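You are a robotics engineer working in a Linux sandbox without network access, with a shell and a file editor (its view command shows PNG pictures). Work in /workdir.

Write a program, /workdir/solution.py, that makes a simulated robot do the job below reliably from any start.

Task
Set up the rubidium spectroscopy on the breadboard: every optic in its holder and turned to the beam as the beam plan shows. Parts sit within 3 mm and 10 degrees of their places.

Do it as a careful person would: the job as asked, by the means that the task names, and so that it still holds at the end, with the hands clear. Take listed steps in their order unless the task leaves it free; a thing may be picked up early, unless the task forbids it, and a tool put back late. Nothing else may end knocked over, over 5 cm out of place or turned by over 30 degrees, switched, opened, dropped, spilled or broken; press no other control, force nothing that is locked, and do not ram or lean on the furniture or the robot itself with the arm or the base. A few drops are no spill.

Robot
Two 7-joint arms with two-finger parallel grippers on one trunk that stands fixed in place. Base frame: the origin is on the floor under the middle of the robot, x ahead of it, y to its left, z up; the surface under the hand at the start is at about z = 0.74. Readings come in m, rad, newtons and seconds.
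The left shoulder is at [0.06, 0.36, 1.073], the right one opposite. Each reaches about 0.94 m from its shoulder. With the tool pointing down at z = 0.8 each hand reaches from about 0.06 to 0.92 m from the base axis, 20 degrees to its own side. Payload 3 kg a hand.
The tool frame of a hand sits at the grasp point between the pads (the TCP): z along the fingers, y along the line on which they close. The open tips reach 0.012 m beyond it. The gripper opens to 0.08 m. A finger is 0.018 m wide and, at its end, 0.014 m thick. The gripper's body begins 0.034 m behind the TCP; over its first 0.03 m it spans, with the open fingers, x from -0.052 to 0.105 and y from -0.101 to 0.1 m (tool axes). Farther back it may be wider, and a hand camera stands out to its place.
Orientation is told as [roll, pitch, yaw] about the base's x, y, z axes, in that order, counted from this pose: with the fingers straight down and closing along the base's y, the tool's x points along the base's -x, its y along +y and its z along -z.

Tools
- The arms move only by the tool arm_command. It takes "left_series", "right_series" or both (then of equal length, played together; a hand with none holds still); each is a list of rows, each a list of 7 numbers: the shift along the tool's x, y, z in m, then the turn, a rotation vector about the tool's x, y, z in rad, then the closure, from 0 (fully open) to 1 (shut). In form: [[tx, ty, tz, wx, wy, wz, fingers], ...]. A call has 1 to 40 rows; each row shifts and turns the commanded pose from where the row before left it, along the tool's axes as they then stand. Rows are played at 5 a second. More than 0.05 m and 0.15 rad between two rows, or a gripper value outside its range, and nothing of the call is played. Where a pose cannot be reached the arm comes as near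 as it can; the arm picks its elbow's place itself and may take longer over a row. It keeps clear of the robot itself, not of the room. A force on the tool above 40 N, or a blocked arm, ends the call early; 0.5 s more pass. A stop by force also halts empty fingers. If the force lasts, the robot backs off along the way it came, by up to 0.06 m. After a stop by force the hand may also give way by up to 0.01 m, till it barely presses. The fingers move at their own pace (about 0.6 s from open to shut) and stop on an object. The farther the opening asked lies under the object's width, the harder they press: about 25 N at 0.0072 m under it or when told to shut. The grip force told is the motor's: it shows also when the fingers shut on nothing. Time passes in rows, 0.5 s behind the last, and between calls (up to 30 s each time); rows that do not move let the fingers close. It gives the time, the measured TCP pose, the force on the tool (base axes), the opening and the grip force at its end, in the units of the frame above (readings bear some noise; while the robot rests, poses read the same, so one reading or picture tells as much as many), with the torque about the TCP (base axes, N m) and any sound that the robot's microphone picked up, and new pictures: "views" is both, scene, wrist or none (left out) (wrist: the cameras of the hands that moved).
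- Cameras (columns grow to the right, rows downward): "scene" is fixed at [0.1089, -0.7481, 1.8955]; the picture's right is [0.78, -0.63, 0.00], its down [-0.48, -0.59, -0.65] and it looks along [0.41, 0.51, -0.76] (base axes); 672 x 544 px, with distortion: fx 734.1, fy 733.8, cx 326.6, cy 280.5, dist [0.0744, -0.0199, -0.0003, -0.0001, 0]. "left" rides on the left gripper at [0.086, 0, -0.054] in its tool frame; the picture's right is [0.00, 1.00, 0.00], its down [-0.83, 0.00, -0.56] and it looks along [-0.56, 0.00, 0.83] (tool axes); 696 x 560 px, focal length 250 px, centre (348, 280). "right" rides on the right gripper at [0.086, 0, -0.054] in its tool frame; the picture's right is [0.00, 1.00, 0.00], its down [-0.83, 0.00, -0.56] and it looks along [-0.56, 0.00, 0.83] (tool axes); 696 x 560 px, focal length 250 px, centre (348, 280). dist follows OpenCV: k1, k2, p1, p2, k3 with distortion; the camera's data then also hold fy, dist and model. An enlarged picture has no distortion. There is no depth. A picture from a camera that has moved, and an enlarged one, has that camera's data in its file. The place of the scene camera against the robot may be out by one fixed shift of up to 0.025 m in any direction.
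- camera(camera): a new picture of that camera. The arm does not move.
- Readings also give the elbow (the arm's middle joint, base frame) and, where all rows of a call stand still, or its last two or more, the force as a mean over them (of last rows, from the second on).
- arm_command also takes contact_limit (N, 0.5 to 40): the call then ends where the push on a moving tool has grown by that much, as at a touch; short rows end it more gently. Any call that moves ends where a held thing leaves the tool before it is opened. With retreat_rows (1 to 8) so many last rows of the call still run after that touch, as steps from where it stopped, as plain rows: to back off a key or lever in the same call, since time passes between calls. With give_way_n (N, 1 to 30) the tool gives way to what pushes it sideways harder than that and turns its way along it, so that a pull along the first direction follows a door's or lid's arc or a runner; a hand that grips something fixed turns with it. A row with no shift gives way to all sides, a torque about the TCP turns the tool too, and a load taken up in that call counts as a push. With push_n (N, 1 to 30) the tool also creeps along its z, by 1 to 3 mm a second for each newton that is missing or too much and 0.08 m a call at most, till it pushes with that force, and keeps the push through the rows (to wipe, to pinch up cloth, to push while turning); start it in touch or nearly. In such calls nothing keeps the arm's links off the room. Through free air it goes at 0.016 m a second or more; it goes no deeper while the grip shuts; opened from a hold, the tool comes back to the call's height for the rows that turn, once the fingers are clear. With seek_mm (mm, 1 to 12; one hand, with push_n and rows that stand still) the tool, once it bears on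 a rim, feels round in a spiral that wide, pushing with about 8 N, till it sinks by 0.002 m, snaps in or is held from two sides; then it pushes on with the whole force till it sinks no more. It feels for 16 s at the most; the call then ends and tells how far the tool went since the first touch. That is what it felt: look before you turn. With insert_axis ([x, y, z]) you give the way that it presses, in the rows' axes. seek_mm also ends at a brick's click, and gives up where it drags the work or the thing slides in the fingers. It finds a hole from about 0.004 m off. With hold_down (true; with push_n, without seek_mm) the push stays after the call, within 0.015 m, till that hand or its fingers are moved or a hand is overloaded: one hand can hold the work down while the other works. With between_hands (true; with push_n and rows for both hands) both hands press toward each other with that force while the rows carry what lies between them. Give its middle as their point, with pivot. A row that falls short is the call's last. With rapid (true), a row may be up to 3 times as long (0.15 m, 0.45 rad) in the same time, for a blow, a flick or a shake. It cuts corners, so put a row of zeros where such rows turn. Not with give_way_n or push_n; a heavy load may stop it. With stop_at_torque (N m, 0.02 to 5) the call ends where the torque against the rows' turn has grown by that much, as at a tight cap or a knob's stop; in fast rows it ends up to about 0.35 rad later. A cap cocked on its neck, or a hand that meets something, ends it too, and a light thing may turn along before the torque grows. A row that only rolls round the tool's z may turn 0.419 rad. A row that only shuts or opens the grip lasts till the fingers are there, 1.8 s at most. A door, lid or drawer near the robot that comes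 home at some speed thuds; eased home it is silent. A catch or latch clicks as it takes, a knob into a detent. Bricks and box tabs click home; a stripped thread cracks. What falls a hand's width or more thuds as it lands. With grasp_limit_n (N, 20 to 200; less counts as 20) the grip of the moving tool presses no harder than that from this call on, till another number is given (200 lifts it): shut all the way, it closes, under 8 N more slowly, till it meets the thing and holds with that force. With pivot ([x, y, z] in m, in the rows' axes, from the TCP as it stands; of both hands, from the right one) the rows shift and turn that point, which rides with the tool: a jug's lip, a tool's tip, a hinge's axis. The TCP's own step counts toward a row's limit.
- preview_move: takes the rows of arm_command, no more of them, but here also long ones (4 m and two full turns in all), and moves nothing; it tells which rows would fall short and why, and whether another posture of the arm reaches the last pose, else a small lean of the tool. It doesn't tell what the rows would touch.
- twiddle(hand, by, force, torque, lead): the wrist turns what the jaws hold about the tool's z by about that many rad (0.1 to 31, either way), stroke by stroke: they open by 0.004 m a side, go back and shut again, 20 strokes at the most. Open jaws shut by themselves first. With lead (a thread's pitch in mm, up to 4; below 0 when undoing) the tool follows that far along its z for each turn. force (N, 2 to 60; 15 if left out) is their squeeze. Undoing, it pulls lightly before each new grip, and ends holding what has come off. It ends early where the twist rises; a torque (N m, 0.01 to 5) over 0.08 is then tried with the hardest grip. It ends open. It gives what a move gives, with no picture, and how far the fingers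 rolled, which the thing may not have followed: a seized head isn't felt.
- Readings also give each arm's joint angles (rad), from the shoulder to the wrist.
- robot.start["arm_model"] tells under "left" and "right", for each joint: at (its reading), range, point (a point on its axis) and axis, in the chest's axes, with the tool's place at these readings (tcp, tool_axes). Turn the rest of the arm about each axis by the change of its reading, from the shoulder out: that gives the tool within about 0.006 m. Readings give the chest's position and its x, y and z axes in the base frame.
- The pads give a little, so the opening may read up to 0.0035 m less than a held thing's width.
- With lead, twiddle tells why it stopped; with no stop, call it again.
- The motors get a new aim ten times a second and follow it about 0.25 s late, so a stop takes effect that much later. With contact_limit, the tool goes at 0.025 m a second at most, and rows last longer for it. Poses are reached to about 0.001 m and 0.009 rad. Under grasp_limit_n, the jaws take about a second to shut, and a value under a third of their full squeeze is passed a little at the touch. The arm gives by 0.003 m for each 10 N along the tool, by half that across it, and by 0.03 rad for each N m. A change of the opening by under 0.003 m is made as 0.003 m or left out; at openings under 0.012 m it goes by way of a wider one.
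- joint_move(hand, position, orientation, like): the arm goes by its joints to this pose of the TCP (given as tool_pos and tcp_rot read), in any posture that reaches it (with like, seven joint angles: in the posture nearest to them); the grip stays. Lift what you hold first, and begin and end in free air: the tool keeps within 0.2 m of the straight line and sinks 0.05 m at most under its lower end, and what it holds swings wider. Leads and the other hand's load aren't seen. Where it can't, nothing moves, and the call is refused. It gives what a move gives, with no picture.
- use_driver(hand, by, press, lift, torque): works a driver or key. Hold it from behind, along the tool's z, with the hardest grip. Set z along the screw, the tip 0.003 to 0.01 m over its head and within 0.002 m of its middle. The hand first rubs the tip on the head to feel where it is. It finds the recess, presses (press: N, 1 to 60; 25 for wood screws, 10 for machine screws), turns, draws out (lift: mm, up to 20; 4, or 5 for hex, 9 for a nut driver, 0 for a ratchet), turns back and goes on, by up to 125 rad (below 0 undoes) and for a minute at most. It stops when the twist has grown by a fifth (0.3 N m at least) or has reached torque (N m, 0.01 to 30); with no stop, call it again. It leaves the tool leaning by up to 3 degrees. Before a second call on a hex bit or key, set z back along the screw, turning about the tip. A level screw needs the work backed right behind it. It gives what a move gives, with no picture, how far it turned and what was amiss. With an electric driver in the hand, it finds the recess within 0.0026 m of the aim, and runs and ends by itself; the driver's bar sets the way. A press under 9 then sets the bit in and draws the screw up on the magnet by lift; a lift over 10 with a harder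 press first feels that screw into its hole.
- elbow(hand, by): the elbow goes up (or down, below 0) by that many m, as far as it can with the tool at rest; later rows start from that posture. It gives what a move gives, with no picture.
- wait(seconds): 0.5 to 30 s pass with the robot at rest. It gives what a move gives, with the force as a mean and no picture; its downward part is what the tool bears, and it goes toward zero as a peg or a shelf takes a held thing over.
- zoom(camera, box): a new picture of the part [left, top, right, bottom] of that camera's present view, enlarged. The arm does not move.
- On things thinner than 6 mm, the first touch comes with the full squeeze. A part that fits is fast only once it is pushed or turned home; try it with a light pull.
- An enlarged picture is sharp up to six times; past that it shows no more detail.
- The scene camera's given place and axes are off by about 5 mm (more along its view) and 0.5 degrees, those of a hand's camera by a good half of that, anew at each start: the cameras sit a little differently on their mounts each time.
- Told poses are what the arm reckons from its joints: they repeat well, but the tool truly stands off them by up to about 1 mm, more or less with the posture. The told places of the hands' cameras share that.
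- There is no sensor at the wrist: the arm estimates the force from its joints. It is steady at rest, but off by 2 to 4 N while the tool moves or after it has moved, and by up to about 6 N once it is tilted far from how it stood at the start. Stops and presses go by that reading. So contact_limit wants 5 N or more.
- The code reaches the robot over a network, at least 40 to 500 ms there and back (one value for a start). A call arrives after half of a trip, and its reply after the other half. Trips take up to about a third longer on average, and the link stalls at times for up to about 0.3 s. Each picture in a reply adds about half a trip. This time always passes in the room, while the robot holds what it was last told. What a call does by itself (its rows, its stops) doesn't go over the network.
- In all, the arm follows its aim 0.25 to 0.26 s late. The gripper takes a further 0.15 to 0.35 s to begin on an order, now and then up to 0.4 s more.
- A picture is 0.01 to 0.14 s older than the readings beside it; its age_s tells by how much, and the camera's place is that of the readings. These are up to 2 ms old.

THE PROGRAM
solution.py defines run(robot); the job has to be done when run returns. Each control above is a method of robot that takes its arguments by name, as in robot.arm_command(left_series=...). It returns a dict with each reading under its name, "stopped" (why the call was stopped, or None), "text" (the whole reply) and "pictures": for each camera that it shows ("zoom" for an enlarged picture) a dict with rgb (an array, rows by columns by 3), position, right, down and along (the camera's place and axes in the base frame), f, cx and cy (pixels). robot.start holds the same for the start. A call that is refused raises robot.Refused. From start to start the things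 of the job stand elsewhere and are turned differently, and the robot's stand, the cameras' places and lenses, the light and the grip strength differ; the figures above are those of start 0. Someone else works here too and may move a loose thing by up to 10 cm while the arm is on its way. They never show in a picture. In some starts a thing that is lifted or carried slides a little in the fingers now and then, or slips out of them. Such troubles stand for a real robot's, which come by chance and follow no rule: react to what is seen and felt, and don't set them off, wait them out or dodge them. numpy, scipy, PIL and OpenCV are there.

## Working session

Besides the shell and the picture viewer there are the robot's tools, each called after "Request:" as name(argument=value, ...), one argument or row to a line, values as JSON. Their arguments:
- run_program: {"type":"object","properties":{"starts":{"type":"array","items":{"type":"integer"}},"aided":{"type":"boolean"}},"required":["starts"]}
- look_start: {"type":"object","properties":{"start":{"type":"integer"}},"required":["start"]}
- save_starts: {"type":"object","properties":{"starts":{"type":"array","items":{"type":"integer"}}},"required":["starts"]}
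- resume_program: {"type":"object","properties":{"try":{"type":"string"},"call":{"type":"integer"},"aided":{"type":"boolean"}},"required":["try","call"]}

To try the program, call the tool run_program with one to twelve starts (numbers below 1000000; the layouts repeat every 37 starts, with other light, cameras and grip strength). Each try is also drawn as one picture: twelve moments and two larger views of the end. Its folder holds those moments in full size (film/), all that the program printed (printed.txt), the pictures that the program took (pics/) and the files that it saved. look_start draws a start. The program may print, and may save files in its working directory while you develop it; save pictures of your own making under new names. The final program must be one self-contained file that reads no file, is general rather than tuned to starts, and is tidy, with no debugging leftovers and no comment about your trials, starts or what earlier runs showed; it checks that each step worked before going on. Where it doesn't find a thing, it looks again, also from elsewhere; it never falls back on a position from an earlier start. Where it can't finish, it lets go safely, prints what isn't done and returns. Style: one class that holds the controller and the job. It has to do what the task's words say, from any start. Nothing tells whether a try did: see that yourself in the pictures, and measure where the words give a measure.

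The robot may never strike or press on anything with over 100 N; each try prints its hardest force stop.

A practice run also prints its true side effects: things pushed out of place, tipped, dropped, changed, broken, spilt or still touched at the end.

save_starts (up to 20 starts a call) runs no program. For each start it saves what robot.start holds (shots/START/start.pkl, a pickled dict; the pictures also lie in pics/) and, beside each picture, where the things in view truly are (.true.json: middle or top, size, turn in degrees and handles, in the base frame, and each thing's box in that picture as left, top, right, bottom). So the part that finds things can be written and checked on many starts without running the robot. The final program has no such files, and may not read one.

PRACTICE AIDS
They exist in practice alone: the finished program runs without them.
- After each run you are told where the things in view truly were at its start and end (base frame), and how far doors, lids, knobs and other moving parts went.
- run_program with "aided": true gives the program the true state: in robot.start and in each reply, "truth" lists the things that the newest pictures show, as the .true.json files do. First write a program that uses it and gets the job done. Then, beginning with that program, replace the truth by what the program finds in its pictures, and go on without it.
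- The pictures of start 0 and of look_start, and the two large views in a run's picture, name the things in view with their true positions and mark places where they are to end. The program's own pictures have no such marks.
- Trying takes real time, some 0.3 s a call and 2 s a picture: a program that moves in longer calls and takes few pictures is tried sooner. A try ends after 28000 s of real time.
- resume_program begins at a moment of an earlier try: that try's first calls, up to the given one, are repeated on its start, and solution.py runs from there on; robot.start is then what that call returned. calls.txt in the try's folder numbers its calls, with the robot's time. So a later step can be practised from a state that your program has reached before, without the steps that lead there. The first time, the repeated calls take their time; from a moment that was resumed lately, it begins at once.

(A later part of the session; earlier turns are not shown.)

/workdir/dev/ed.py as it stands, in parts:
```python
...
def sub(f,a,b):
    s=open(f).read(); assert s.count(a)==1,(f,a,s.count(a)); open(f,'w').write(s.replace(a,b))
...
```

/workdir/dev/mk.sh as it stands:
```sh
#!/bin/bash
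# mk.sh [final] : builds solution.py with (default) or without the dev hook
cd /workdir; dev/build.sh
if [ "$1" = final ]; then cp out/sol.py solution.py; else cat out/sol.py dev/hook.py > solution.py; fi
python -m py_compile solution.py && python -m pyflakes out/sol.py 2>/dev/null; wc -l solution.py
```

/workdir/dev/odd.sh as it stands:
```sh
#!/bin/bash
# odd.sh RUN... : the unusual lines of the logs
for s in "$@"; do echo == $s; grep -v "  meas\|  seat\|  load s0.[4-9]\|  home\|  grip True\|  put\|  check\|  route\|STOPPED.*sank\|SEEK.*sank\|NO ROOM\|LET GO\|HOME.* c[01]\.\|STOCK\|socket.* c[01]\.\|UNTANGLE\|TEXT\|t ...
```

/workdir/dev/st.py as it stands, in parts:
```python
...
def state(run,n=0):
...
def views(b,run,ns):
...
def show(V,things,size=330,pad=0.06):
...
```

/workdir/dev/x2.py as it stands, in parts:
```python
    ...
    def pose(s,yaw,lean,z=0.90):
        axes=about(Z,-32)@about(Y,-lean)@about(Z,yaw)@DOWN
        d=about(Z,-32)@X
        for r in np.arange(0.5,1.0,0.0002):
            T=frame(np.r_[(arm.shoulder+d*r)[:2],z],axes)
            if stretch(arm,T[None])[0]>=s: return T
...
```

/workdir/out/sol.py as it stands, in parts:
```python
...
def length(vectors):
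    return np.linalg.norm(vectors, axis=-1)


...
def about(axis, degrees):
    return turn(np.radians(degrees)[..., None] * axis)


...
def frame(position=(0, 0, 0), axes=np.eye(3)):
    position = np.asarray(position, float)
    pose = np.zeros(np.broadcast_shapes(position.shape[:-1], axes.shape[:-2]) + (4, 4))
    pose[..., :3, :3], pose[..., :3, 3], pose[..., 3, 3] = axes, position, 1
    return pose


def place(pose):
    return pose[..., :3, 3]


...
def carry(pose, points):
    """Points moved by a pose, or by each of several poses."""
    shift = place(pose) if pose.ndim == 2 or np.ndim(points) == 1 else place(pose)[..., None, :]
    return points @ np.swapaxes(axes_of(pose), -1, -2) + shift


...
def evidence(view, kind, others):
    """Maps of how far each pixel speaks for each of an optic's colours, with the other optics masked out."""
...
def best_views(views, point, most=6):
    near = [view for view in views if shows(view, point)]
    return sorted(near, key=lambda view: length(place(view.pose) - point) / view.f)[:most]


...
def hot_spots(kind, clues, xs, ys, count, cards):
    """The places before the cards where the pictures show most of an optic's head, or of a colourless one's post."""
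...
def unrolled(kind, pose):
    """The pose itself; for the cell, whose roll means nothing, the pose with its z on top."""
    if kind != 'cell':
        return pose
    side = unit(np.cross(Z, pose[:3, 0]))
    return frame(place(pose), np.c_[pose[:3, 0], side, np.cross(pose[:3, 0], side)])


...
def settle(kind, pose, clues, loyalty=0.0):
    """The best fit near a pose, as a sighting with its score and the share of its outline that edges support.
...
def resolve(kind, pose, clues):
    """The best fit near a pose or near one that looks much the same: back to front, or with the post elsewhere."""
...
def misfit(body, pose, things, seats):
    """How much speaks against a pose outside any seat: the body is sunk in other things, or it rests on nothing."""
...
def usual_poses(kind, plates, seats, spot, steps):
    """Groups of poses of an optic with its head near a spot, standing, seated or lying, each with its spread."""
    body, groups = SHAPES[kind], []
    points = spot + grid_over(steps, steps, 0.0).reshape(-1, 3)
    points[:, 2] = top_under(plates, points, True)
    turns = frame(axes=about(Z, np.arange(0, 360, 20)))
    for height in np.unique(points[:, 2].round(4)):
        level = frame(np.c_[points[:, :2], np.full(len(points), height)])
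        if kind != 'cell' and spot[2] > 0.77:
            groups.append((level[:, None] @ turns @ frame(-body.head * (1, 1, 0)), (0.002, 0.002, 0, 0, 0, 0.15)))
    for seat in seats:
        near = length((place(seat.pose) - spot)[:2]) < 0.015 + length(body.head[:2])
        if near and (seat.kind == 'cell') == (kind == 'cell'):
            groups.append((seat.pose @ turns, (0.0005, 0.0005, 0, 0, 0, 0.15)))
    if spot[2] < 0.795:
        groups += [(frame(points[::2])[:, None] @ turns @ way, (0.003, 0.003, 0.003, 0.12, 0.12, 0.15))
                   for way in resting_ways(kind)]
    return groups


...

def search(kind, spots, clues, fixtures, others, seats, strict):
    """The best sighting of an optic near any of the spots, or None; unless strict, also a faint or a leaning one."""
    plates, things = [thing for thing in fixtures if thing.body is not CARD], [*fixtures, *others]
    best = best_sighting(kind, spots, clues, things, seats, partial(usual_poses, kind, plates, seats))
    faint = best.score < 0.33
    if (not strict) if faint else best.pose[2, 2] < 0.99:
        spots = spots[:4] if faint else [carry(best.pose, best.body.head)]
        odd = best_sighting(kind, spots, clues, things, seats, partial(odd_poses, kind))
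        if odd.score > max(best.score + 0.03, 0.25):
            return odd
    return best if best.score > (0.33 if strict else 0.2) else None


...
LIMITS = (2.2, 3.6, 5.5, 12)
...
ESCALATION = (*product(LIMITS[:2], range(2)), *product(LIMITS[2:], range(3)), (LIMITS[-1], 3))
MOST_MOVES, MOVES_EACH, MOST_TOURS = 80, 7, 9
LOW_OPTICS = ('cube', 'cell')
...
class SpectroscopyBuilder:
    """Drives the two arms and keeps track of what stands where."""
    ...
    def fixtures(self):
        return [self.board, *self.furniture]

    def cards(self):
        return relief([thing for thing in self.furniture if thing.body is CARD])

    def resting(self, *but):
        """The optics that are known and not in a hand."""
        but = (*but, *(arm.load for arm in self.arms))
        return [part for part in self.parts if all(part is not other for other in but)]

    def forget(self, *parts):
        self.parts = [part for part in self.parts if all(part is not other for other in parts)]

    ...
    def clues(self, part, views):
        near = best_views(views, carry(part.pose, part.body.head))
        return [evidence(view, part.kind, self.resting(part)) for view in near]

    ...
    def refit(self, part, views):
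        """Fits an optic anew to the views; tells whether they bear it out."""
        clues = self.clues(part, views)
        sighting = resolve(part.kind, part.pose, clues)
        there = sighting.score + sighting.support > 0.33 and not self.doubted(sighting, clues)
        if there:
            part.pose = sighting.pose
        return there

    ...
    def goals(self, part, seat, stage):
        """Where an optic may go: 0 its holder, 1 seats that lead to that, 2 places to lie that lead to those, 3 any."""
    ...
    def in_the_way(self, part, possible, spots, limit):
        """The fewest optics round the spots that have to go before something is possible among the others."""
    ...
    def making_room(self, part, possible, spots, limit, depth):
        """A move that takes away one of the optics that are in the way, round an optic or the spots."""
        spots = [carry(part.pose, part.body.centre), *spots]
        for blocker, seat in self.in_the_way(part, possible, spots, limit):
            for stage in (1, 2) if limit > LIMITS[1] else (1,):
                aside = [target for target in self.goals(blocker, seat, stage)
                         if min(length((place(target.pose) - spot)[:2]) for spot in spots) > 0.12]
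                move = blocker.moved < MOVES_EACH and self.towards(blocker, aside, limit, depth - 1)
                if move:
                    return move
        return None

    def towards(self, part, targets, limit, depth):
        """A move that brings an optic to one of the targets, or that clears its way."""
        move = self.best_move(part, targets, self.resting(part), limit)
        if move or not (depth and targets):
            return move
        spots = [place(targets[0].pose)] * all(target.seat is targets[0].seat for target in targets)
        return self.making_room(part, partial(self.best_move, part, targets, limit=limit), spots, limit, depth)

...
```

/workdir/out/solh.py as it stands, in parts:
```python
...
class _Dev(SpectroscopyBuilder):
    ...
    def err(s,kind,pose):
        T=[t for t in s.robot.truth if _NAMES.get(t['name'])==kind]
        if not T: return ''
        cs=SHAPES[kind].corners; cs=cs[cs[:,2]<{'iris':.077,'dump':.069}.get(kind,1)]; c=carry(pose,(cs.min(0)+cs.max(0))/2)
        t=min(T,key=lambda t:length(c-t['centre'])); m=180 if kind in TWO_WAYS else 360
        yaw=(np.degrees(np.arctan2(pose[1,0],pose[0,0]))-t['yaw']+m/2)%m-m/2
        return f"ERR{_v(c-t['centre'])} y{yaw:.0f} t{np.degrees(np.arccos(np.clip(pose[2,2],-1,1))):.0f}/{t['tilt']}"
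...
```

View /workdir/runs/024_start57/film.png

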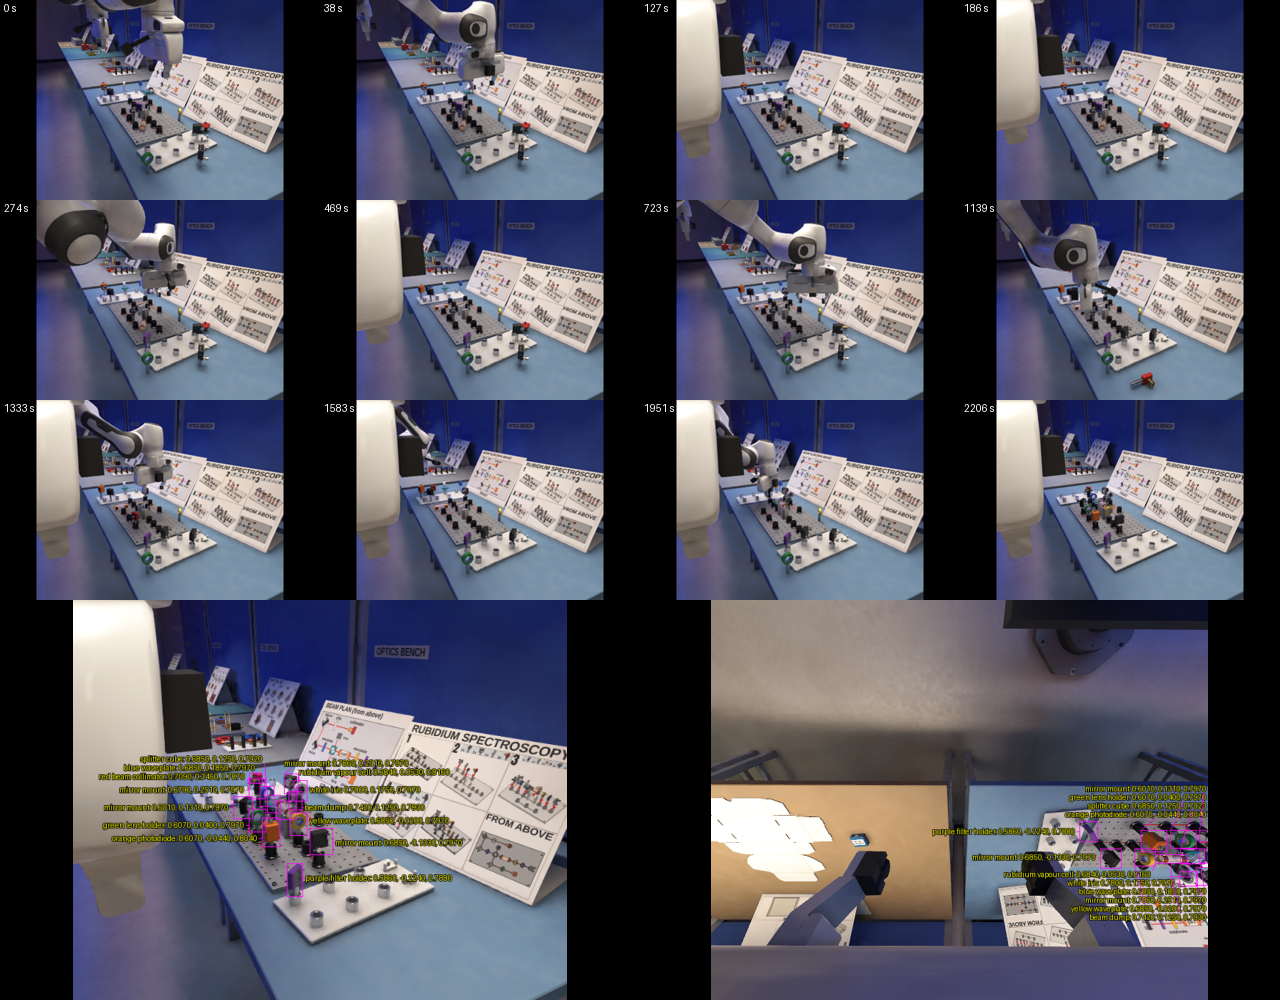

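```bash
cd /workdir; awk -F'[[ ]' '$2>=1 && $2<=345' runs/024_start57/log.txt | grep -v "  route\|  seat" | sed 's/ [0-9]*r\]/]/' | cut -c1-170
```

```text
[30 46s] STOCK board (684.9 60.6 753.0) missing [] ['coll52', 'phot41', 'yell55', 'lens41', 'cube40', 'filt43', 'blue45', 'cell42', 'mirr47', 'mirr47', 'mirr45', 'mirr45'
[30 46s] MOVE cube>socket left c2.0 w34 g49 lean0/0 from(805.1 282.4 753.7) t13
[33 84s]   meas 1 shift (0.1 0.3 -0.2) ERR(0.1 0.7 0.9) y1 t0/0 c2.0
[38 90s]   meas 2 shift (0.2 -0.1 0.1) ERR(0.3 0.7 1.0) y1 t0/0 c2.0
[40 95s]   grip True gap33.5 F29.2
[43 102s]   load s0.62 d (-0.6 -0.1 -0.5) (-0.2 -0.0 -0.1) gap33.5 ERR(-0.8 0.7 0.2) y1 t0/0
[45 104s]   load s0.64 d (0.4 -0.1 -0.2) (-0.0 -0.1 0.1) gap33.5 ERR(-0.2 0.8 0.3) y-0 t0/0
[48 111s] STOPPED arm_command stopped in row 2 (left hand): it sank and bears again, or is held from two sides; the commanded pose is now the measured one
[48 111s]   SEEK (-0.8 -0.2 -18.0) : it sank and bears again, or is held from
[49 112s]   home (-1.6 -0.9 1.2) F [-0.1, -0.4, 0.9]
[50 112s]   load s0.64 d (-0.1 0.0 -0.1) (-0.0 -0.1 0.1) gap33.5 ERR(-0.5 0.8 1.0) y-0 t0/0
[54 118s]   put ERR(-0.4 0.5 0.4) y0 t0/0
[54 118s] MOVE cell>floor right c2.1 w25 g33 lean0/0 from(638.9 -54.4 765.7) t8
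[57 131s]   DOUBT dump 1 0.22 ERR(-2.8 4.7 1.4) y175 t156/0
[57 131s]   LOOK AGAIN ['(614.1 15.8 776.4)'] False
[66 145s]    now dump (629.7 31.5 821.4) up-0.90 s0.20 shifted ERR(1.3 5.5 3.1) y178 t154/0
[66 145s] MOVE cell>floor right c2.1 w25 g33 lean1/0 from(639.4 -53.8 765.5) t4
[69 158s]   meas 1 shift (0.1 -0.1 0.1) ERR(0.5 1.1 0.7) y0 t1/0 c2.2
[74 164s]   meas 2 shift (-0.0 -0.0 0.1) ERR(0.4 1.1 0.7) y-0 t0/0 NONE
[74 164s] MOVE filter>socket left c1.1 w36 g51 lean15/15 from(665.3 54.9 753.5) t12
[74 164s]   UNTANGLE left (329.4 579.3 1100.2)
[80 190s]   meas 1 shift (0.0 -0.1 0.0) ERR(0.2 0.8 0.5) y2 t0/0 c1.1
[85 195s]   meas 2 shift (0.6 -0.0 -0.2) ERR(0.8 0.8 0.2) y4 t0/0 c1.1
[87 198s]   grip True gap35.7 F28.9
[90 206s]   load s0.56 d (-1.3 -0.2 -0.2) (0.8 -1.0 -0.1) gap35.7 ERR(1.0 0.1 0.6) y4 t1/1
[92 208s]   load s0.66 d (-0.0 -0.0 -0.1) (0.5 0.2 0.2) gap35.7 ERR(0.7 0.4 0.1) y3 t0/1
[95 215s]   home (0.6 0.1 1.2) F [0.8, 0.7, 2.3]
[96 215s]   load s0.67 d (0.1 -0.1 -0.0) (-0.1 1.0 0.6) gap35.7 ERR(-0.0 1.4 0.6) y2 t1/0
[100 219s]   put ERR(-0.5 0.1 -0.0) y2 t0/0
[100 219s] MOVE cell>floor left c2.3 w25 g33 lean0/0 from(639.4 -53.9 765.7) t22
[102 233s]   meas 1 shift (0.3 -0.3 0.0) ERR(0.7 0.8 0.8) y-0 t1/0 c2.3
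[107 240s]   meas 2 shift (-0.1 0.1 -0.1) ERR(0.6 0.9 0.6) y-0 t0/0 c2.3
[108 243s]   touch (-0.3 0.1 10.1) F [0.0, 0.7, 2.1] stopped in row 2 (left hand): the force 
[108 243s]   MISHAP (-0.3 0.1 10.1) gap32.9 stopped in row 2 (left hand): the force on the tool changed by as much as was asked; the commanded pose now lies on the row's 
[108 243s]   LOOK AGAIN ['(639.6 -54.1 765.6)'] False
[118 261s]    now dump (624.4 22.6 817.4) up-0.97 s0.20 shifted ERR(0.4 1.6 -3.0) y173 t165/0
[118 261s]   grip False gap32.9 F0.1
[118 261s] MOVE cell>floor left c2.2 w25 g33 lean0/0 from(639.0 -54.3 766.1) t17
[122 283s]   meas 1 shift (0.6 0.2 -0.1) ERR(0.6 0.8 1.0) y-0 t1/0 c2.9
[127 291s]   meas 2 shift (-0.1 0.0 -0.4) ERR(0.5 0.8 0.6) y-0 t1/0 c3.7
[133 299s]   meas 3 shift (0.0 0.1 -0.0) ERR(0.6 0.9 0.6) y-0 t0/0 c3.7
[135 303s]   grip True gap23.8 F28.9
[138 310s]   load s0.70 d (-1.0 -0.3 -0.6) (0.0 0.0 -0.2) gap23.8 ERR(0.3 0.4 -0.1) y-0 t0/1
[144 319s]   LOOK AGAIN ['(614.9 200.6 765.5)'] False
[152 326s]    now cell (616.0 197.5 765.3) up1.00 s0.42 shifted ERR(1.0 0.5 -0.7) y-0 t0/12
[152 326s]   put ERR(1.0 0.5 -0.7) y-0 t0/12
[152 326s] MOVE mirror>floor left c7.6 w13 g28 lean24/26 from(821.6 384.7 756.6) t72
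[156 362s]   meas 2 shift (0.4 -0.1 -1.0) ERR(0.4 0.2 -0.8) y-2 t86/85 c7.6
[161 372s]   meas 3 shift (-0.1 0.0 -0.3) ERR(0.2 0.4 -0.6) y3 t85/85 c7.6
[163 378s]   grip True gap11.8 F29.1
[166 386s]   load s0.66 d (-1.7 0.0 -0.4) (-0.1 0.1 0.0) gap11.8 ERR(0.9 0.8 -0.6) y-2 t90/90
[171 394s]   LOOK AGAIN ['(641.1 577.1 758.9)'] False
[179 402s]    now mirror (681.0 607.4 758.5) up-0.00 s0.45 shifted ERR(0.2 0.6 -0.5) y11 t90/90
[179 402s]   put ERR(0.2 0.6 -0.5) y11 t90/90
[179 402s] MOVE photodiode>socket left c0.0 w32 g47 lean0/0 from(596.0 492.5 740.4) t21
[181 418s]   meas 1 shift (0.7 -0.4 -0.1) ERR(0.8 -0.1 0.0) y-0 t0/0 c0.0
[186 422s]   meas 2 shift (-0.2 -0.1 0.2) ERR(0.5 -0.1 0.2) y-0 t0/0 c0.0
[188 427s]   grip True gap31.9 F28.7
[191 435s]   load s0.51 d (-0.9 -0.0 -0.4) (-0.4 0.0 0.0) gap31.9 ERR(0.1 0.3 1.1) y0 t0/0
[193 436s]   load s0.59 d (-0.1 0.0 -0.1) (-0.2 0.1 0.1) gap31.9 ERR(0.6 0.4 0.1) y-0 t0/0
[196 443s]   home (0.3 -0.4 1.1) F [0.0, 0.9, 1.5]
[197 443s]   load s0.63 d (0.1 -0.0 -0.0) (0.0 0.3 -0.0) gap31.9 ERR(-0.2 -0.3 0.5) y-0 t0/0
[201 448s]   put ERR(0.7 -0.1 -0.3) y0 t0/0
[201 448s] MOVE mirror>HOME left c4.1 w18 g34 lean45/45 from(681.0 607.4 758.5) t9
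[205 460s]   meas 2 shift (-0.2 0.3 0.6) ERR(0.1 0.8 -0.3) y93 t91/90 c4.1
[207 463s]   NO ROOM left (-0.5 0.2 0.7) [0.173, 0.564, -0.405, 2.328, 0.422, -0.45, -3.026]
[207 463s]   UNTANGLE left (638.7 576.1 880.6)
[209 469s] MOVE mirror>HOME left c4.8 w18 g34 lean61/30 from(680.8 607.7 759.1) t15
[213 482s]   meas 2 shift (-0.2 -0.2 0.4) ERR(-0.2 0.7 -0.5) y133 t91/90 c5.4
[218 492s]   meas 3 shift (0.0 0.1 0.1) ERR(-0.2 0.9 -0.6) y104 t92/90 c5.4
[220 496s]   grip True gap17.7 F28.9
[223 504s]   load s0.65 d (-0.6 -0.3 -0.1) (0.2 -0.2 0.2) gap17.7 ERR(0.5 -1.5 -0.9) y-0 t0/2
[225 506s]   load s0.71 d (-0.4 -0.1 -0.1) (0.1 -0.6 -0.1) gap17.7 ERR(0.4 -1.3 -0.2) y-0 t0/2
[228 514s]   home (0.1 -0.8 0.1) F [-1.5, 2.7, 0.9]
[229 514s]   load s0.73 d (0.0 0.0 -0.0) (-0.0 -0.0 -0.1) gap17.7 ERR(0.6 -1.7 -0.3) y0 t0/2
[234 521s]   put ERR(-1.1 -0.4 0.0) y0 t0/0
[234 521s] MOVE dump>floor right c5.4 w13 g28 lean47/42 from(624.4 22.6 817.4) t52
[240 564s]   meas 2 shift (-0.8 -11.0 5.8) ERR(0.3 0.3 2.6) y165 t170/0 NONE
[240 564s] DRAG collimator right lean30 at(883.7 -185.3 801.7) by(-25.0 43.3 0.0) t65
[240 564s]   UNTANGLE right (651.4 54.9 898.7)
[247 613s]   touch (2.0 -1.1 8.1) F [-2.4, 0.3, 1.8] stopped in row 2 (right hand): the force
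[250 619s]   LOOK AGAIN ['(863.8 -166.7 764.2)'] False
[258 630s]   WEAK collimator 4 sc-0.07 sup0.23 ERR(1.5 1.1 -3.0) y-22 t80/91
[258 630s]    now collimator (836.1 -209.8 751.2) up0.18 s0.52 shifted ERR(1.5 1.1 -3.0) y-22 t80/91
[258 630s] DRAG collimator right lean30 at(876.7 -171.7 792.9) by(9.1 -33.8 0.0) t67
[265 678s]   LOOK AGAIN ['(875.7 -194.2 757.1)'] False
[273 689s]    now collimator (836.1 -211.5 755.8) up0.03 s0.52 shifted ERR(-0.3 1.2 -2.2) y-93 t88/92
[273 689s] MOVE mirror>socket right c0.1 w38 g53 lean0/0 from(788.1 -247.6 751.1) t56
[275 723s]   meas 1 shift (0.3 -0.4 0.0) ERR(0.9 0.8 0.1) y-0 t0/0 c0.1
[280 727s]   meas 2 shift (0.2 -0.1 0.1) ERR(1.0 0.8 0.2) y-0 t0/0 c0.1
[282 731s]   grip True gap37.8 F29.3
[285 736s]   load s0.70 d (-0.2 0.2 0.2) (0.1 -0.6 0.3) gap37.8 ERR(-0.1 2.1 0.2) y0 t1/0
[287 738s]   load s0.72 d (-0.0 0.2 0.1) (0.0 0.2 -0.1) gap37.8 ERR(-0.2 1.8 0.4) y0 t0/1
[290 745s] STOPPED arm_command stopped in row 2 (right hand): it sank and bears again, or is held from two sides; the commanded pose is now the measured one
[290 745s]   SEEK (-0.8 -0.5 -18.4) ): it sank and bears again, or is held fro
[291 747s]   home (-0.7 0.1 0.2) F [-0.6, -0.2, -0.1]
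[292 747s]   load s0.73 d (-0.1 0.0 0.0) (0.1 0.1 -0.3) gap37.8 ERR(-0.2 1.3 0.1) y0 t0/0
[296 752s]   put ERR(-1.1 1.0 -0.1) y-0 t0/0
[296 752s] MOVE collimator>floor right c5.0 w13 g28 lean19/20 from(836.1 -211.5 755.8) t51
[300 790s]   meas 2 shift (0.3 -0.8 1.3) ERR(0.2 0.3 -0.3) y-42 t92/92 c5.9
[305 800s]   meas 3 shift (-0.2 0.2 1.1) ERR(0.1 0.4 0.3) y-30 t93/92 c5.9
[307 804s]   grip True gap13.5 F29.1
[310 809s]   load s0.67 d (-0.8 -0.0 -0.2) (0.1 -0.1 0.3) gap13.5 ERR(1.5 -0.5 -0.4) y0 t90/90
[315 819s]   WEAK collimator 1 sc0.15 sup0.27 ERR(2.0 0.1 -2.8) y20 t90/90
[315 819s]   LOOK AGAIN ['(847.1 -351.1 755.0)'] False
[323 830s]    now collimator (803.2 -329.6 755.0) up-0.00 s0.52 shifted ERR(0.2 1.2 -0.1) y42 t90/90
[323 830s]   put ERR(0.2 1.2 -0.1) y42 t90/90
[323 830s] MOVE collimator>floor right c8.2 w46 g61 lean15/15 from(803.2 -329.6 755.0) t52
[327 868s]   meas 2 shift (-0.4 -0.9 1.2) ERR(-0.1 0.6 0.3) y102 t91/90 c8.2
[332 876s]   meas 3 shift (0.1 0.1 -0.1) ERR(0.0 0.7 0.3) y97 t91/90 c8.2
[334 881s]   grip True gap45.6 F28.9
[337 888s]   load s0.62 d (-0.8 0.4 -0.1) (0.4 -1.0 0.4) gap45.6 ERR(0.5 0.2 0.1) y-4 t89/89
[338 892s]   touch (0.5 -1.0 1.2) F [-0.7, 0.5, 0.7] stopped in row 3 (right hand): the force
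[342 898s]   put ERR(-0.1 1.6 -0.0) y-67 t90/90
[342 898s] MOVE mirror>socket right c0.1 w38 g53 lean0/0 from(715.5 -363.4 740.1) t7
[344 909s]   meas 1 shift (0.1 0.3 -0.1) ERR(0.1 1.4 0.1) y0 t0/0 c0.1
```

```bash
cd /workdir; dev/odd.sh 024_start58 024_start60 024_start74 024_start76 024_start81 024_start83 024_start84
```

```text
== 024_start58
[30 44s] MOVE cell>floor right c0.3 w25 g40 lean3/15 from(672.2 -284.8 758.6) t43
[49 105s]   WEAK cell 1 sc0.04 sup0.32 ERR(0.1 0.0 -0.6) y0 t1/45
[49 105s]   LOOK AGAIN ['(705.3 -479.9 752.4)'] False
[57 114s]   WEAK cell 4 sc0.11 sup0.28 ERR(0.3 0.1 -0.4) y0 t0/45
[57 114s]    now cell (704.3 -488.9 751.6) up1.00 s0.45 shifted ERR(0.3 0.1 -0.4) y0 t0/45
== 024_start60
[30 45s] MOVE cube>socket left c2.1 w34 g49 lean0/0 from(748.5 46.7 753.8) t31
[65 146s] STOPPED  7 (right hand): the held thing left the tool; the commanded pose is now the measured one
[68 150s]   LOOK AGAIN ['(807.1 -189.8 753.0)'] False
[76 159s]    now collimator (782.7 -227.9 755.3) up0.00 s0.59 new ERR(0.1 0.2 -0.0) y-0 t90/90
[99 230s] MOVE collimator>floor right c6.1 w34 g49 lean1/45 from(782.7 -227.9 755.3) t40
[119 291s]   LOOK AGAIN ['(608.3 -579.3 755.0)'] False
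[149 343s] MOVE collimator>socket right c3.0 w46 g61 lean45/45 from(644.8 -609.5 755.0) t4
[387 788s] PREVIEW left hand would fall short: row 5, 6, 7, 8 (row 5: joint 1 at its end (1 is at the shoulder); sh
[486 970s] PREVIEW left hand would fall short: row 7, 8, 9, 10 (row 7: joint 1 at its end (1 is at the shoulder); s
[500 1002s] STOPPED  30 (left hand): the held thing left the tool; the commanded pose is now the measured one
[503 1005s]   LOOK AGAIN ['(555.5 -229.1 753.0)'] False
[512 1020s]    now photodiode (512.5 -240.8 769.0) up0.00 s0.53 new ERR(-0.0 0.4 0.3) y0 t90/90
[512 1020s] MOVE photodiode>floor right c3.6 w41 g56 lean0/0 from(512.5 -240.8 769.0) t21
== 024_start74
[30 52s] MOVE cell>floor right c0.9 w25 g40 lean15/15 from(617.7 -201.3 765.8) t20
[47 114s] MOVE mirror>floor right c3.7 w38 g53 lean15/15 from(818.7 -310.6 746.1) t22
== 024_start76
[41 103s] STOPPED  6 (left hand): the held thing left the tool; the commanded pose is now the measured one
[44 107s]   LOOK AGAIN ['(616.0 39.8 753.0)'] False
[52 116s]    now iris (615.0 40.9 753.4) up1.00 s0.39 new ERR(0.1 -0.0 0.4) y-0 t0/0
[260 522s] MOVE yellow waveplate>HOME left c2.1 w12 g27 lean0/0 from(624.8 -5.8 753.1) t0
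[317 627s] STOPPED  6 (right hand): the held thing left the tool; the commanded pose is now the measured one
[320 631s]   LOOK AGAIN ['(521.3 -403.3 753.0)'] False
[328 640s]    now mirror (520.0 -400.1 750.7) up1.00 s0.43 new ERR(-0.3 -0.3 -0.4) y-0 t0/0
== 024_start81
[279 584s]   SEEK (-1.1 1.0 -21.9) 
== 024_start83
[145 266s] MOVE cube>HOME right c2.1 w20 g35 lean15/15 from(747.2 -3.8 740.6) t0
== 024_start84
[208 388s]   SEEK (-0.5 1.2 -23.1) 
[282 512s] MOVE cell>floor right c2.0 w69 g77 lean0/0 from(521.2 -128.7 766.0) t8
[366 673s]   SEEK (-0.7 1.4 -24.1) 
```

```bash
cd /workdir/dev; cat st.py; cat t23.py; cat t28.py; cat pic.py
```

```text
# state(run,n): builder as it was at call n; views(b,run,ns)
from replay import *
from solh import _NAMES
def pack(b): return dict(mounts=[a.mount for a in b.arms],board=b.board.pose,furn=[(f.side,len(f.body.solids)==1,f.pose) for f in b.furniture],parts=[(p.kind,p.pose) for p in b.parts])
def state(run,n=0):
    fn=f'/workdir/runs/{run}/states.pkl'
    if not os.path.exists(fn):
        class K(recorded(run)._Dev):
            def next_move(s): raise Done('survey')
        pickle.dump((0,pack(replay(run,999,K))),open(fn,'wb'))
    S=None
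    with open(fn,'rb') as f:
        while True:
            try: k,s=pickle.load(f)
            except EOFError: break
            if S is None or k<=n: S=s
    class R:
        class Refused(Exception): pass
        def say(s,*a): print(*a)
    r=R(); r.start=decode(next(calls(run))[2]); r.truth=[]; r.f=None; b=Dev(r)
    for a,m in zip(b.arms,S['mounts']): a.mount=m
    b.board=Record(body=BOARD,pose=S['board']); b.furnish([Record(body=CARD if c else STANDS[sd],pose=P,side=sd) for sd,c,P in S['furn']])
    b.parts=[Record(kind=k,body=SHAPES[k],pose=P,moved=0,handy=None,stuck=None,score=0) for k,P in S['parts']]
    return b
def views(b,run,ns):
    V=[]
    for n,(name,kw,rep) in enumerate(calls(run)):
        if isinstance(rep,dict):
            if 'left_tool_pos' in rep: b.readings=rep
            if rep.get('truth'): b.robot.truth=rep['truth']
            if n in ns and rep['pictures']:
                k,p=list(decode(rep)['pictures'].items())[0]; V.append(b.view_of([a for a in b.arms if a.name==kw['camera']][0],p)); V[-1].n=n
        if n>=max(ns): return V
def lying_pose(kind,t):
    "rough"
    return None
def show(V,things,size=330,pad=0.06):
    ims=[]
    for v in V:
        c,d=project(v,carry(things[0][1],things[0][0].centre)); h=pad*v.f/d; k=size/(2*h); off=c-h
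        im=cv2.warpAffine(rgb_of(v),np.array([[k,0,(.5-off[0])*k-.5],[0,k,(.5-off[1])*k-.5]]),(size,size))
        for (body,P),col in zip(things,((0,255,0),(255,0,0),(255,255,0))): dr(v,body,P,im,k,col,off)
        ims.append(im)
    sheet(ims,min(len(ims),4),name='/workdir/out/a.png')
# first survey of recorded runs with the current program
from replay import *
from solh import _NAMES
import sys
for run in sys.argv[1:]:
    class K(Dev):
        def say(s,*a): pass
        def take_stock(s,views):
            t=time.time(); SpectroscopyBuilder.take_stock(s,views); s.dt=time.time()-t; raise Done('')
    T=[]
    for n,(nm,kw,r) in enumerate(calls(run)):
        if isinstance(r,dict): T+=r.get('truth') or []
        if n>30: break
    b=K(Rec(Tape(run,99),False))
    try: b.run()
    except Done: pass
    b.robot.truth=T; o=[]
    for p in b.parts:
        e=b.err(p.kind,p.pose); bad=''
        if e:
            v=np.array(e[4:e.index(')')].split(),float); y=float(e.split(' y')[1].split()[0])
            bad=e if length(v)>3.5 or abs(y)>5 else ''
        o.append(f'{p.kind[:3]}{p.score*100:.0f}{bad}')
    print(run,' '.join(o),b.missing(),f't{b.dt:.0f}',flush=True)
# stress: one part standing (cell lying) far behind the board. t28.py seed...
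from st import *
from t8 import tell
import sys
RUNS=['014_start3','013_start4','016_start5','014_start8','016_start11','016_start14','016_start15']
KINDS=[k for k,*_ in PLAN]
def case(seed):
    rng=np.random.default_rng(seed); b=state(RUNS[seed%7],0); b.say=lambda *a:None
    kind='cell' if seed%2 else KINDS[rng.integers(14)]; body=SHAPES[kind]
    while True:
        p=carry(b.board.pose,np.array([rng.uniform(.14,.187),rng.uniform(-.35,.35),0])); p[2]=0.74+0.0125*(kind=='cell')
        P=frame(p,about(Z,rng.uniform(0,360))); pts=carry(P,body.skin[:,:3])
        d=min(length(carry(P,body.centre)-a.shoulder) for a in b.arms)
        if 0.87<d<0.935 and above(relief(b.fixtures(),-0.001,0.0),pts).min()>0: break
    b.parts=[Record(kind=kind,body=body,pose=P,moved=0,handy=None,stuck=None)]; b.d=d
    return b
def play(b,n=7):
    o=[]
    for k in range(n):
        m=SpectroscopyBuilder.next_move(b)
        if not m: break
        o.append(tell(m) if m.way else 'DRAG %s%s l%.0f'%(m.part.kind[:4],(1e3*m.shift[:2]).round(),57.3*lean_of(m.tool))); m.way or b.trails.append((m.part.kind,np.linspace(0,1,8)[:,None]*m.shift+carry(m.part.pose,m.part.body.centre))); m.part.pose=unrolled(m.part.kind,m.target.pose) if m.way else frame(m.shift)@m.part.pose; m.part.moved+=1
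    return o
if __name__=='__main__':
  for a in sys.argv[1:]:
    t0=time.time()
    if ':' in a:
        run,n=a.split(':'); b=state(run,int(n)); o=play(b,40); print(a,'STUCK '+str([p.kind for p,_ in b.open_jobs()]) if b.open_jobs() else 'ok',len(o),' '.join(o),f't{time.time()-t0:.0f}',flush=True); continue
    b=case(int(a)); p=b.parts[0]; at=place(p.pose).copy(); yaw=np.degrees(np.arctan2(p.pose[1,0],p.pose[0,0]))%180; o=play(b)
    print(a,'STUCK' if b.open_jobs() else 'ok',p.kind,vv_(at[:2]),f'y{yaw:.0f} d{b.d:.3f}',' '.join(o),f't{time.time()-t0:.0f}',flush=True)
# pic.py run n1 n2 ... : contact sheet of the pictures of these calls
import sys,pickle,cv2,numpy as np
sys.path.insert(0,'/workdir/dev')
run=sys.argv[1]; want=list(map(int,sys.argv[2:])); ims=[]
with open(f'/workdir/runs/{run}/calls.pkl','rb') as f:
    for n in range(max(want)+1):
        nm,kw,r=pickle.load(f)
        if n in want:
            for k,p in r['pictures'].items():
                im=cv2.resize(cv2.imdecode(p['rgb'],1),(696,560))[...,::-1].copy(); cv2.putText(im,f'{n} {k}',(5,20),0,.7,(0,0,255),2); ims.append(im)
while len(ims)%2: ims.append(ims[0]*0)
cv2.imwrite('/workdir/out/a.png',np.vstack([np.hstack(ims[i:i+2]) for i in range(0,len(ims),2)]))
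```

```bash
cd /workdir/dev; grep -c . /dev/null; cat > t42.py <<'E'
from st import *
run='024_start57'
b=state(run,30)
V=views(b,run,list(range(1,31)))
dump=[p for p in b.parts if p.kind=='dump'][0]
T=frame((0.619,0.016,0.753),about(Z,-3))
cl=b.clues(dump,V)
print([ (v.n) for v in best_views(V,carry(dump.pose,dump.body.head))])
g=settle('dump',T,cl); print('true',g.score,g.support,place(g.pose),misfit(g.body,g.pose,[*b.fixtures(),*b.resting(dump)],b.seats))
g2=settle('dump',dump.pose,cl); print('found',g2.score,g2.support,place(g2.pose),misfit(g2.body,g2.pose,[*b.fixtures(),*b.resting(dump)],b.seats))
V2=views(b,run,list(range(55,66)))
cl=b.clues(dump,V2)
g3=settle('dump',T,cl); print('true2',g3.score,g3.support,place(g3.pose))
g4=settle('dump',dump.pose,cl); print('found2',g4.score,g4.support,place(g4.pose))
show(best_views(V,carry(dump.pose,dump.body.head))[:4]+V2[1:5],[(dump.body,g.pose),(dump.body,dump.pose)])
E
python t42.py
```

```text
0
[24, 20, 30, 5, 15, 18]
true 0.3456254291855103 0.5675646373209163 [0.61877522 0.01432483 0.75326045] 0.003827315752349958
found 0.21150925103722384 0.3814951405075548 [0.62973928 0.02944305 0.8198678 ] 0.0
true2 0.4185253401719298 0.5869723465780978 [0.61907953 0.01464498 0.75284719]
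found2 0.20263862861990042 0.3288822246318147 [0.6301288  0.03105277 0.8211753 ]
```

View /workdir/out/a.png

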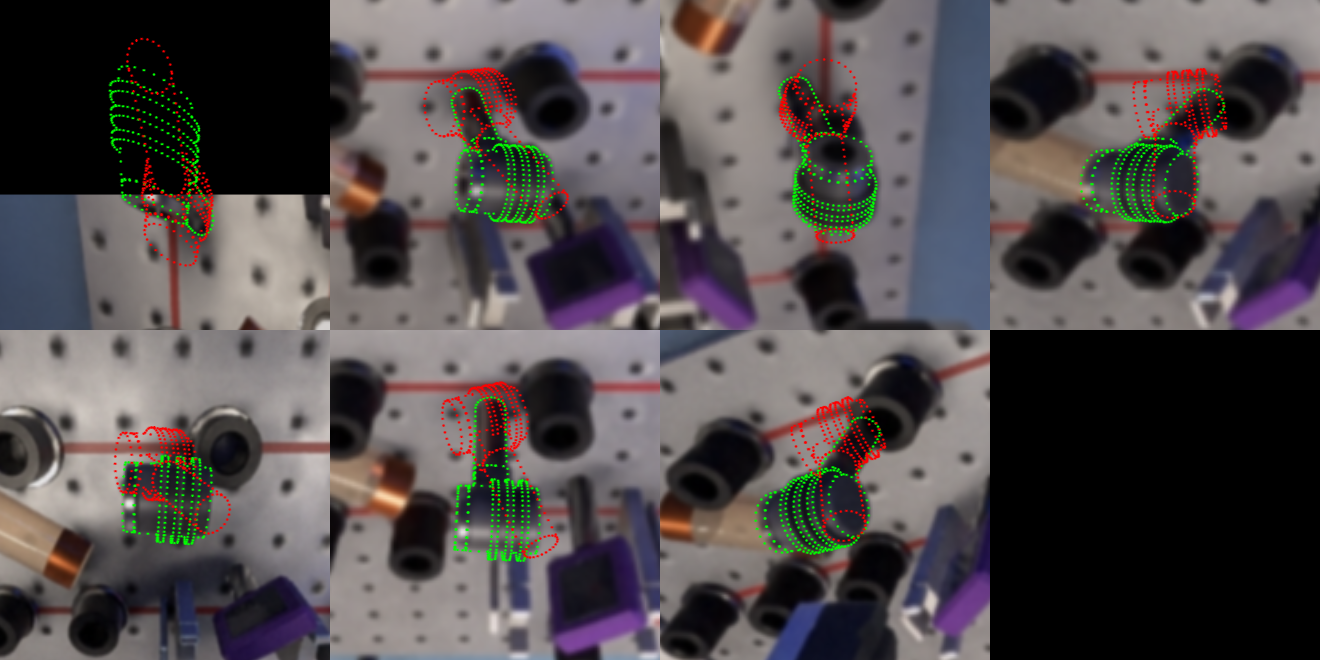

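```bash
cd /workdir/dev; cat > t43.py <<'E'
from st import *
run='024_start57'
b=state(run,30)
dump=[p for p in b.parts if p.kind=='dump'][0]
b.forget(dump)
for ns in (range(1,31),range(58,66)):
    V=views(b,run,list(ns))
    xs = b.board.pose[0, 3] + np.arange(-0.22, 0.36, 0.004); ys = b.board.pose[1, 3] + np.arange(-0.62, 0.62, 0.004)
    clues=[evidence(v,'dump',b.resting()) for v in V]
    S=hot_spots('dump',clues,xs,ys,8,b.cards()); print((S*1e3).round())
    for extra in ([],[np.array([.619,.016,.8])]):
        t=time.time(); g=search('dump',[*S,*extra],clues,b.fixtures(),b.resting(),b.seats,True); print(g and (g.score,place(g.pose),g.pose[2,2]),time.time()-t)
E
python t43.py; grep -h STOCK ../runs/02[0-4]*/log.txt | grep -o "'dump[0-9]*'" | sort | uniq -c | tr '\n' ' '; grep -h STOCK ../runs/02[0-4]*/log.txt | grep -o "'iris[0-9]*'" | sort | uniq -c | tr '\n' ' '
```

```text
[[ 937.  333.  812.]
 [ 621.    9.  764.]
 [ 561.  145.  752.]
 [ 561. -127.  752.]
 [ 561.  -95.  752.]
 [ 561.  117.  752.]
 [ 953. -171.  812.]
 [ 561.  -31.  752.]]
None 3.9615209102630615
(np.float64(0.33111282333081316), array([0.61892038, 0.01461182, 0.75316257]), np.float64(0.999999946845927)) 2.3350069522857666
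[[629.  13. 788.]
 [653. -15. 752.]
 [561.  -3. 752.]
 [933. 333. 812.]
 [561.  85. 752.]
 [561.  49. 752.]
 [561. -39. 752.]
 [561. -63. 752.]]
(np.float64(0.3951020207955529), array([0.61906209, 0.01459376, 0.75291167]), np.float64(0.9999964791952816)) 1.1184782981872559
(np.float64(0.3953709613464176), array([0.61906076, 0.01459327, 0.75291072]), np.float64(0.9999963432769854)) 1.0541191101074219
      1 'dump20'       1 'dump29'       1 'dump33'       1 'dump34'       1 'dump35'       2 'dump36'       5 'dump37'       1 'dump38'       2 'dump39'       4 'dump40'       1 'dump41'       1 'dump42'       1 'dump43'       3 'dump44'       1 'dump45'       6 'dump46'       3 'dump49'       1 'dump50'       1 'dump51'       2 'dump52'       1 'dump53'       2 'dump55'       1 'iris25'       2 'iris27'       1 'iris28'       1 'iris29'       5 'iris30'       3 'iris31'       2 'iris32'       4 'iris33'       3 'iris34'       6 'iris35'       1 'iris36'       1 'iris37'       1 'iris38'       3 'iris39'       1 'iris40'       3 'iris41'       1 'iris43'       1 'iris50'       2 'iris51' 
```

```bash
cd /workdir/dev; cat ed.py; cat > /tmp/p.py <<'E'
from ed import *
sub(c,"""        if kind != 'cell' and spot[2] > 0.77:
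""","""        if kind != 'cell':
""")
sub(e,"""        sighting = resolve(part.kind, part.pose, clues)
        there =""","""        sighting = resolve(part.kind, part.pose, clues)
        if sighting.score < 0.3 and sighting.pose[2, 2] < 0.99 and len(clues) > 1:
            spots = carry(part.pose, np.linspace(0, part.body.head, 4)) * (1, 1, 0) + 0.785 * Z
            sighting = search(part.kind, spots, clues, self.fixtures(), self.resting(part), self.seats) or sighting
        there =""")
sub(c,"def search(kind, spots, clues, fixtures, others, seats, strict):","def search(kind, spots, clues, fixtures, others, seats, strict=True):")
sub(e,"MOST_MOVES, MOVES_EACH, MOST_TOURS = 80, 7, 9","MOST_MOVES, MOVES_EACH, MOVES_ASIDE, MOST_TOURS = 90, 14, 7, 9")
sub(f,"""        for blocker, seat in self.in_the_way(part, possible, spots, limit):
            for stage in (1, 2) if limit > LIMITS[1] else (1,):
                aside = [target for target in self.goals(blocker, seat, stage)
                         if min(length((place(target.pose) - spot)[:2]) for spot in spots) > 0.12]
                move = blocker.moved < MOVES_EACH and self.towards(blocker, aside, limit, depth - 1)
                if move:
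                    return move
        return None
""","""        blockers = self.in_the_way(part, possible, spots, limit)
        staying = self.resting(part, *(blocker for blocker, _ in blockers))
        for (blocker, seat), stage in product(blockers, (1, 2) if limit > LIMITS[1] else (1,)):
            aside = [target for target in self.goals(blocker, seat, stage)
                     if min(length((place(target.pose) - spot)[:2]) for spot in spots) > 0.12]
            while move := blocker.moved < MOVES_ASIDE and self.towards(blocker, aside, limit, depth - 1):
                if move.part is not blocker or possible([*staying, Record(body=blocker.body, pose=move.target.pose)]):
                    return move
                aside = [target for target in aside if length(place(target.pose) - place(move.target.pose)) > 0.05]
        return None
""")
E
PYTHONPATH=.:$PYTHONPATH python /tmp/p.py; ./mk.sh; cat two.sh; cat replay.py | head -50; (python t23.py 024_start57 024_start58 024_start60 024_start74 > /tmp/o1 &  python t23.py 024_start76 024_start81 024_start83 024_start84 > /tmp/o2; wait); cat /tmp/o1 /tmp/o2
```

```text
c,d,e,f,g,h=['/workdir/'+x for x in ('src/c_vision.py','src/d_grasp.py','src/e_job.py','src/f_steps.py','src/g_steps.py','dev/hook.py')]
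a_,b_='/workdir/src/a_geometry.py','/workdir/src/b_models.py'
def sub(f,a,b):
    s=open(f).read(); assert s.count(a)==1,(f,a,s.count(a)); open(f,'w').write(s.replace(a,b))
def between(f,a,b,new):
    s=open(f).read(); assert s.count(a)==1,(a,s.count(a)); i=s.index(a); j=s.index(b,i+1) if b else len(s); open(f,'w').write(s[:i]+new+s[j:])
2192 solution.py
#!/bin/bash
# two.sh script args... : splits the args over two cores
export OMP_NUM_THREADS=1 OPENBLAS_NUM_THREADS=1; cd /workdir/dev; s=$1; shift; A=(); B=(); i=0
for x in "$@"; do if (( i++ % 2 )); then B+=("$x"); else A+=("$x"); fi; done
python $s "${A[@]}" > /tmp/a.txt 2>&1 &
sleep 4; python $s "${B[@]}" > /tmp/b.txt 2>&1; wait; cat /tmp/a.txt /tmp/b.txt | grep -v "^DONE"
"""replay(run, until): runs the current program against a recorded try; stops at call `until` (or at the first mismatch)."""
import sys,pickle,os,time; sys.path[:0]=['/workdir/out','/workdir/dev']
os.system('cd /workdir; dev/build.sh; cat out/sol.py dev/hook.py > out/solh.py')
import solh
from solh import *
from solh import _Dev as Dev,_Rec as Rec,_v as vv_
from sheet import sheet
def calls(run):
    with open(f'/workdir/runs/{run}/calls.pkl','rb') as f:
        while True:
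            try: yield pickle.load(f)
            except EOFError: return
def decode(r):
    if isinstance(r,dict): r={**r,'pictures':{k:{**p,'rgb':cv2.imdecode(p['rgb'],1)} for k,p in r['pictures'].items()}}
    return r
class Done(BaseException): pass
class Tape:
    class Refused(Exception): pass
    def __init__(s,run,until): s.it=calls(run); s.start=decode(next(s.it)[2]); s.n=0; s.until=until
    def __getattr__(s,name):
        def call(**kw):
            if s.n>=s.until: raise Done('until')
            s.n+=1; nm,k,r=next(s.it)
            if nm!=name: raise Done(f'mismatch at {s.n}: {name} vs {nm}')
            if isinstance(r,str): raise s.Refused(r)
            return decode(r)
        return call
def recorded(run):
    import importlib.util as u
    sp=u.spec_from_file_location('rec',f'/workdir/runs/{run}/solution.py'); m=u.module_from_spec(sp); sp.loader.exec_module(m); return m
def replay(run,until,cls=None):
    b=(cls or Dev)(Rec(Tape(run,until),False))
    try: b.run()
    except Done as e: print('DONE',e)
    return b
def dr(v,b,P,im,k=1,col=(0,255,0),off=(0,0)):
    pts,ac,rim=outline(b,carry(inverse(P),place(v.pose)),1500); px,d=project(v,carry(P,pts))
    for p in px[d>0.02]: cv2.circle(im,tuple(np.round(((p-off+.5)*k-.5)*16).astype(int)),10,col,-1,cv2.LINE_AA,4)
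def rgb_of(v): return np.clip(np.exp(v.log)-14,0,255).astype(np.uint8).copy()
024_start57 col52 pho41 yel55 len41 cub40 fil43 blu45 cel42 mir47 mir47 mir45 mir45 dum30ERR(0.4 0.4 0.1) y17 t0/0 iri30 [] t50
024_start58 col42 pho49 yel50 len40 cub40 fil45 blu39 cel45 mir51 mir46 mir44 mir35 dum37 iri32 [] t27
024_start60 col46 pho39 yel42 len37 cub40 fil38 blu46 cel39 mir56 mir47 mir47 mir44 dum34 iri31 [] t26
024_start74 col45 pho44 yel54 len40 fil47 blu46 cel47 mir51 mir46 mir43 mir38 dum39 cub32 iri33 [] t37
024_start76 col48 pho45 yel48 len55 cub43 fil49 blu46 cel43 mir53 mir45 mir45 mir43 dum37ERR(-0.5 -0.6 0.4) y-9 t0/0 iri35 [] t22
024_start81 col47 yel42 len52 cub48 fil44 blu48 cel43 mir54 mir50 mir49 mir47 dum44 pho44 iri27 [] t34
024_start83 col54 pho37 yel36 len39 cub39 fil33 blu50 cel40 mir48 mir52 mir40 mir40 dum55 iri36 [] t20
024_start84 col46 pho55 yel38 len42 cub42 fil47 blu60 cel43 mir57 mir43 mir42 mir53 dum41ERR(0.3 1.4 -0.5) y-6 t0/0 iri43 [] t23
```

```bash
cd /workdir/dev; cat > t44.py <<'E'
from st import *
run='024_start57'
for n,ns in ((54,range(58,66)),(100,range(109,119)),(234,range(235,241))):
    b=state(run,n)
    dump=[p for p in b.parts if p.kind=='dump'][0]
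    V=views(b,run,list(ns)); t=time.time()
    print(n,len(V),SpectroscopyBuilder.refit(b,dump,V),b.err('dump',dump.pose),time.time()-t)
E
python t44.py; timeout 560 ./two.sh t28.py 024_start57:387 024_start57:523
```

```text
54 3 True ERR(0.1 0.7 0.0) y1 t0/0 2.2883527278900146
100 4 True ERR(-0.3 0.8 0.1) y-0 t0/0 2.309713840484619
234 2 True ERR(-3.4 2.3 -0.1) y-79 t0/0 1.32674241065979
024_start57:387 ok 26 filt>socket:r0.1 coll>socket:r3.3(w46 l30/60) DRAG dump[19.  5.] l0 DRAG dump[ 5. 19.] l0 DRAG dump[-10.  17.] l0 DRAG dump[-5. 19.] l0 DRAG dump[-19.  -5.] l0 DRAG dump[ 0. 20.] l0 DRAG dump[19.  5.] l0 DRAG dump[19. -5.] l0 dump>floor:r5.8(w28 l36/52) mirr>HOME:r0.6 coll>socket:l0.6 dump>socket:r1.9(w28 l23/60) coll>HOME:l0.3 iris>HOME:l0.0 dump>HOME:l0.2 cube>HOME:l1.7(w34 l0/0) cell>HOME:l0.0 mirr>HOME:l0.1 blue>HOME:l0.2 yell>HOME:r0.4 filt>HOME:r0.1 mirr>HOME:r0.1 lens>HOME:r0.0 phot>HOME:l0.0 t282
024_start57:523 ok 26 filt>socket:r0.1 coll>socket:r3.3(w46 l30/60) DRAG dump[19.  5.] l0 DRAG dump[ 5. 19.] l0 DRAG dump[-10.  17.] l0 DRAG dump[-5. 19.] l0 DRAG dump[-19.  -5.] l0 DRAG dump[ 0. 20.] l0 DRAG dump[19.  5.] l0 DRAG dump[19. -5.] l0 dump>floor:r5.8(w28 l36/52) mirr>HOME:r0.6 coll>socket:l0.6 dump>socket:r1.9(w28 l23/60) coll>HOME:l0.3 iris>HOME:l0.0 dump>HOME:l0.2 cube>HOME:l1.7(w34 l0/0) cell>HOME:l0.0 mirr>HOME:l0.1 blue>HOME:l0.2 yell>HOME:r0.4 filt>HOME:r0.1 mirr>HOME:r0.1 lens>HOME:r0.0 phot>HOME:l0.0 t294
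```

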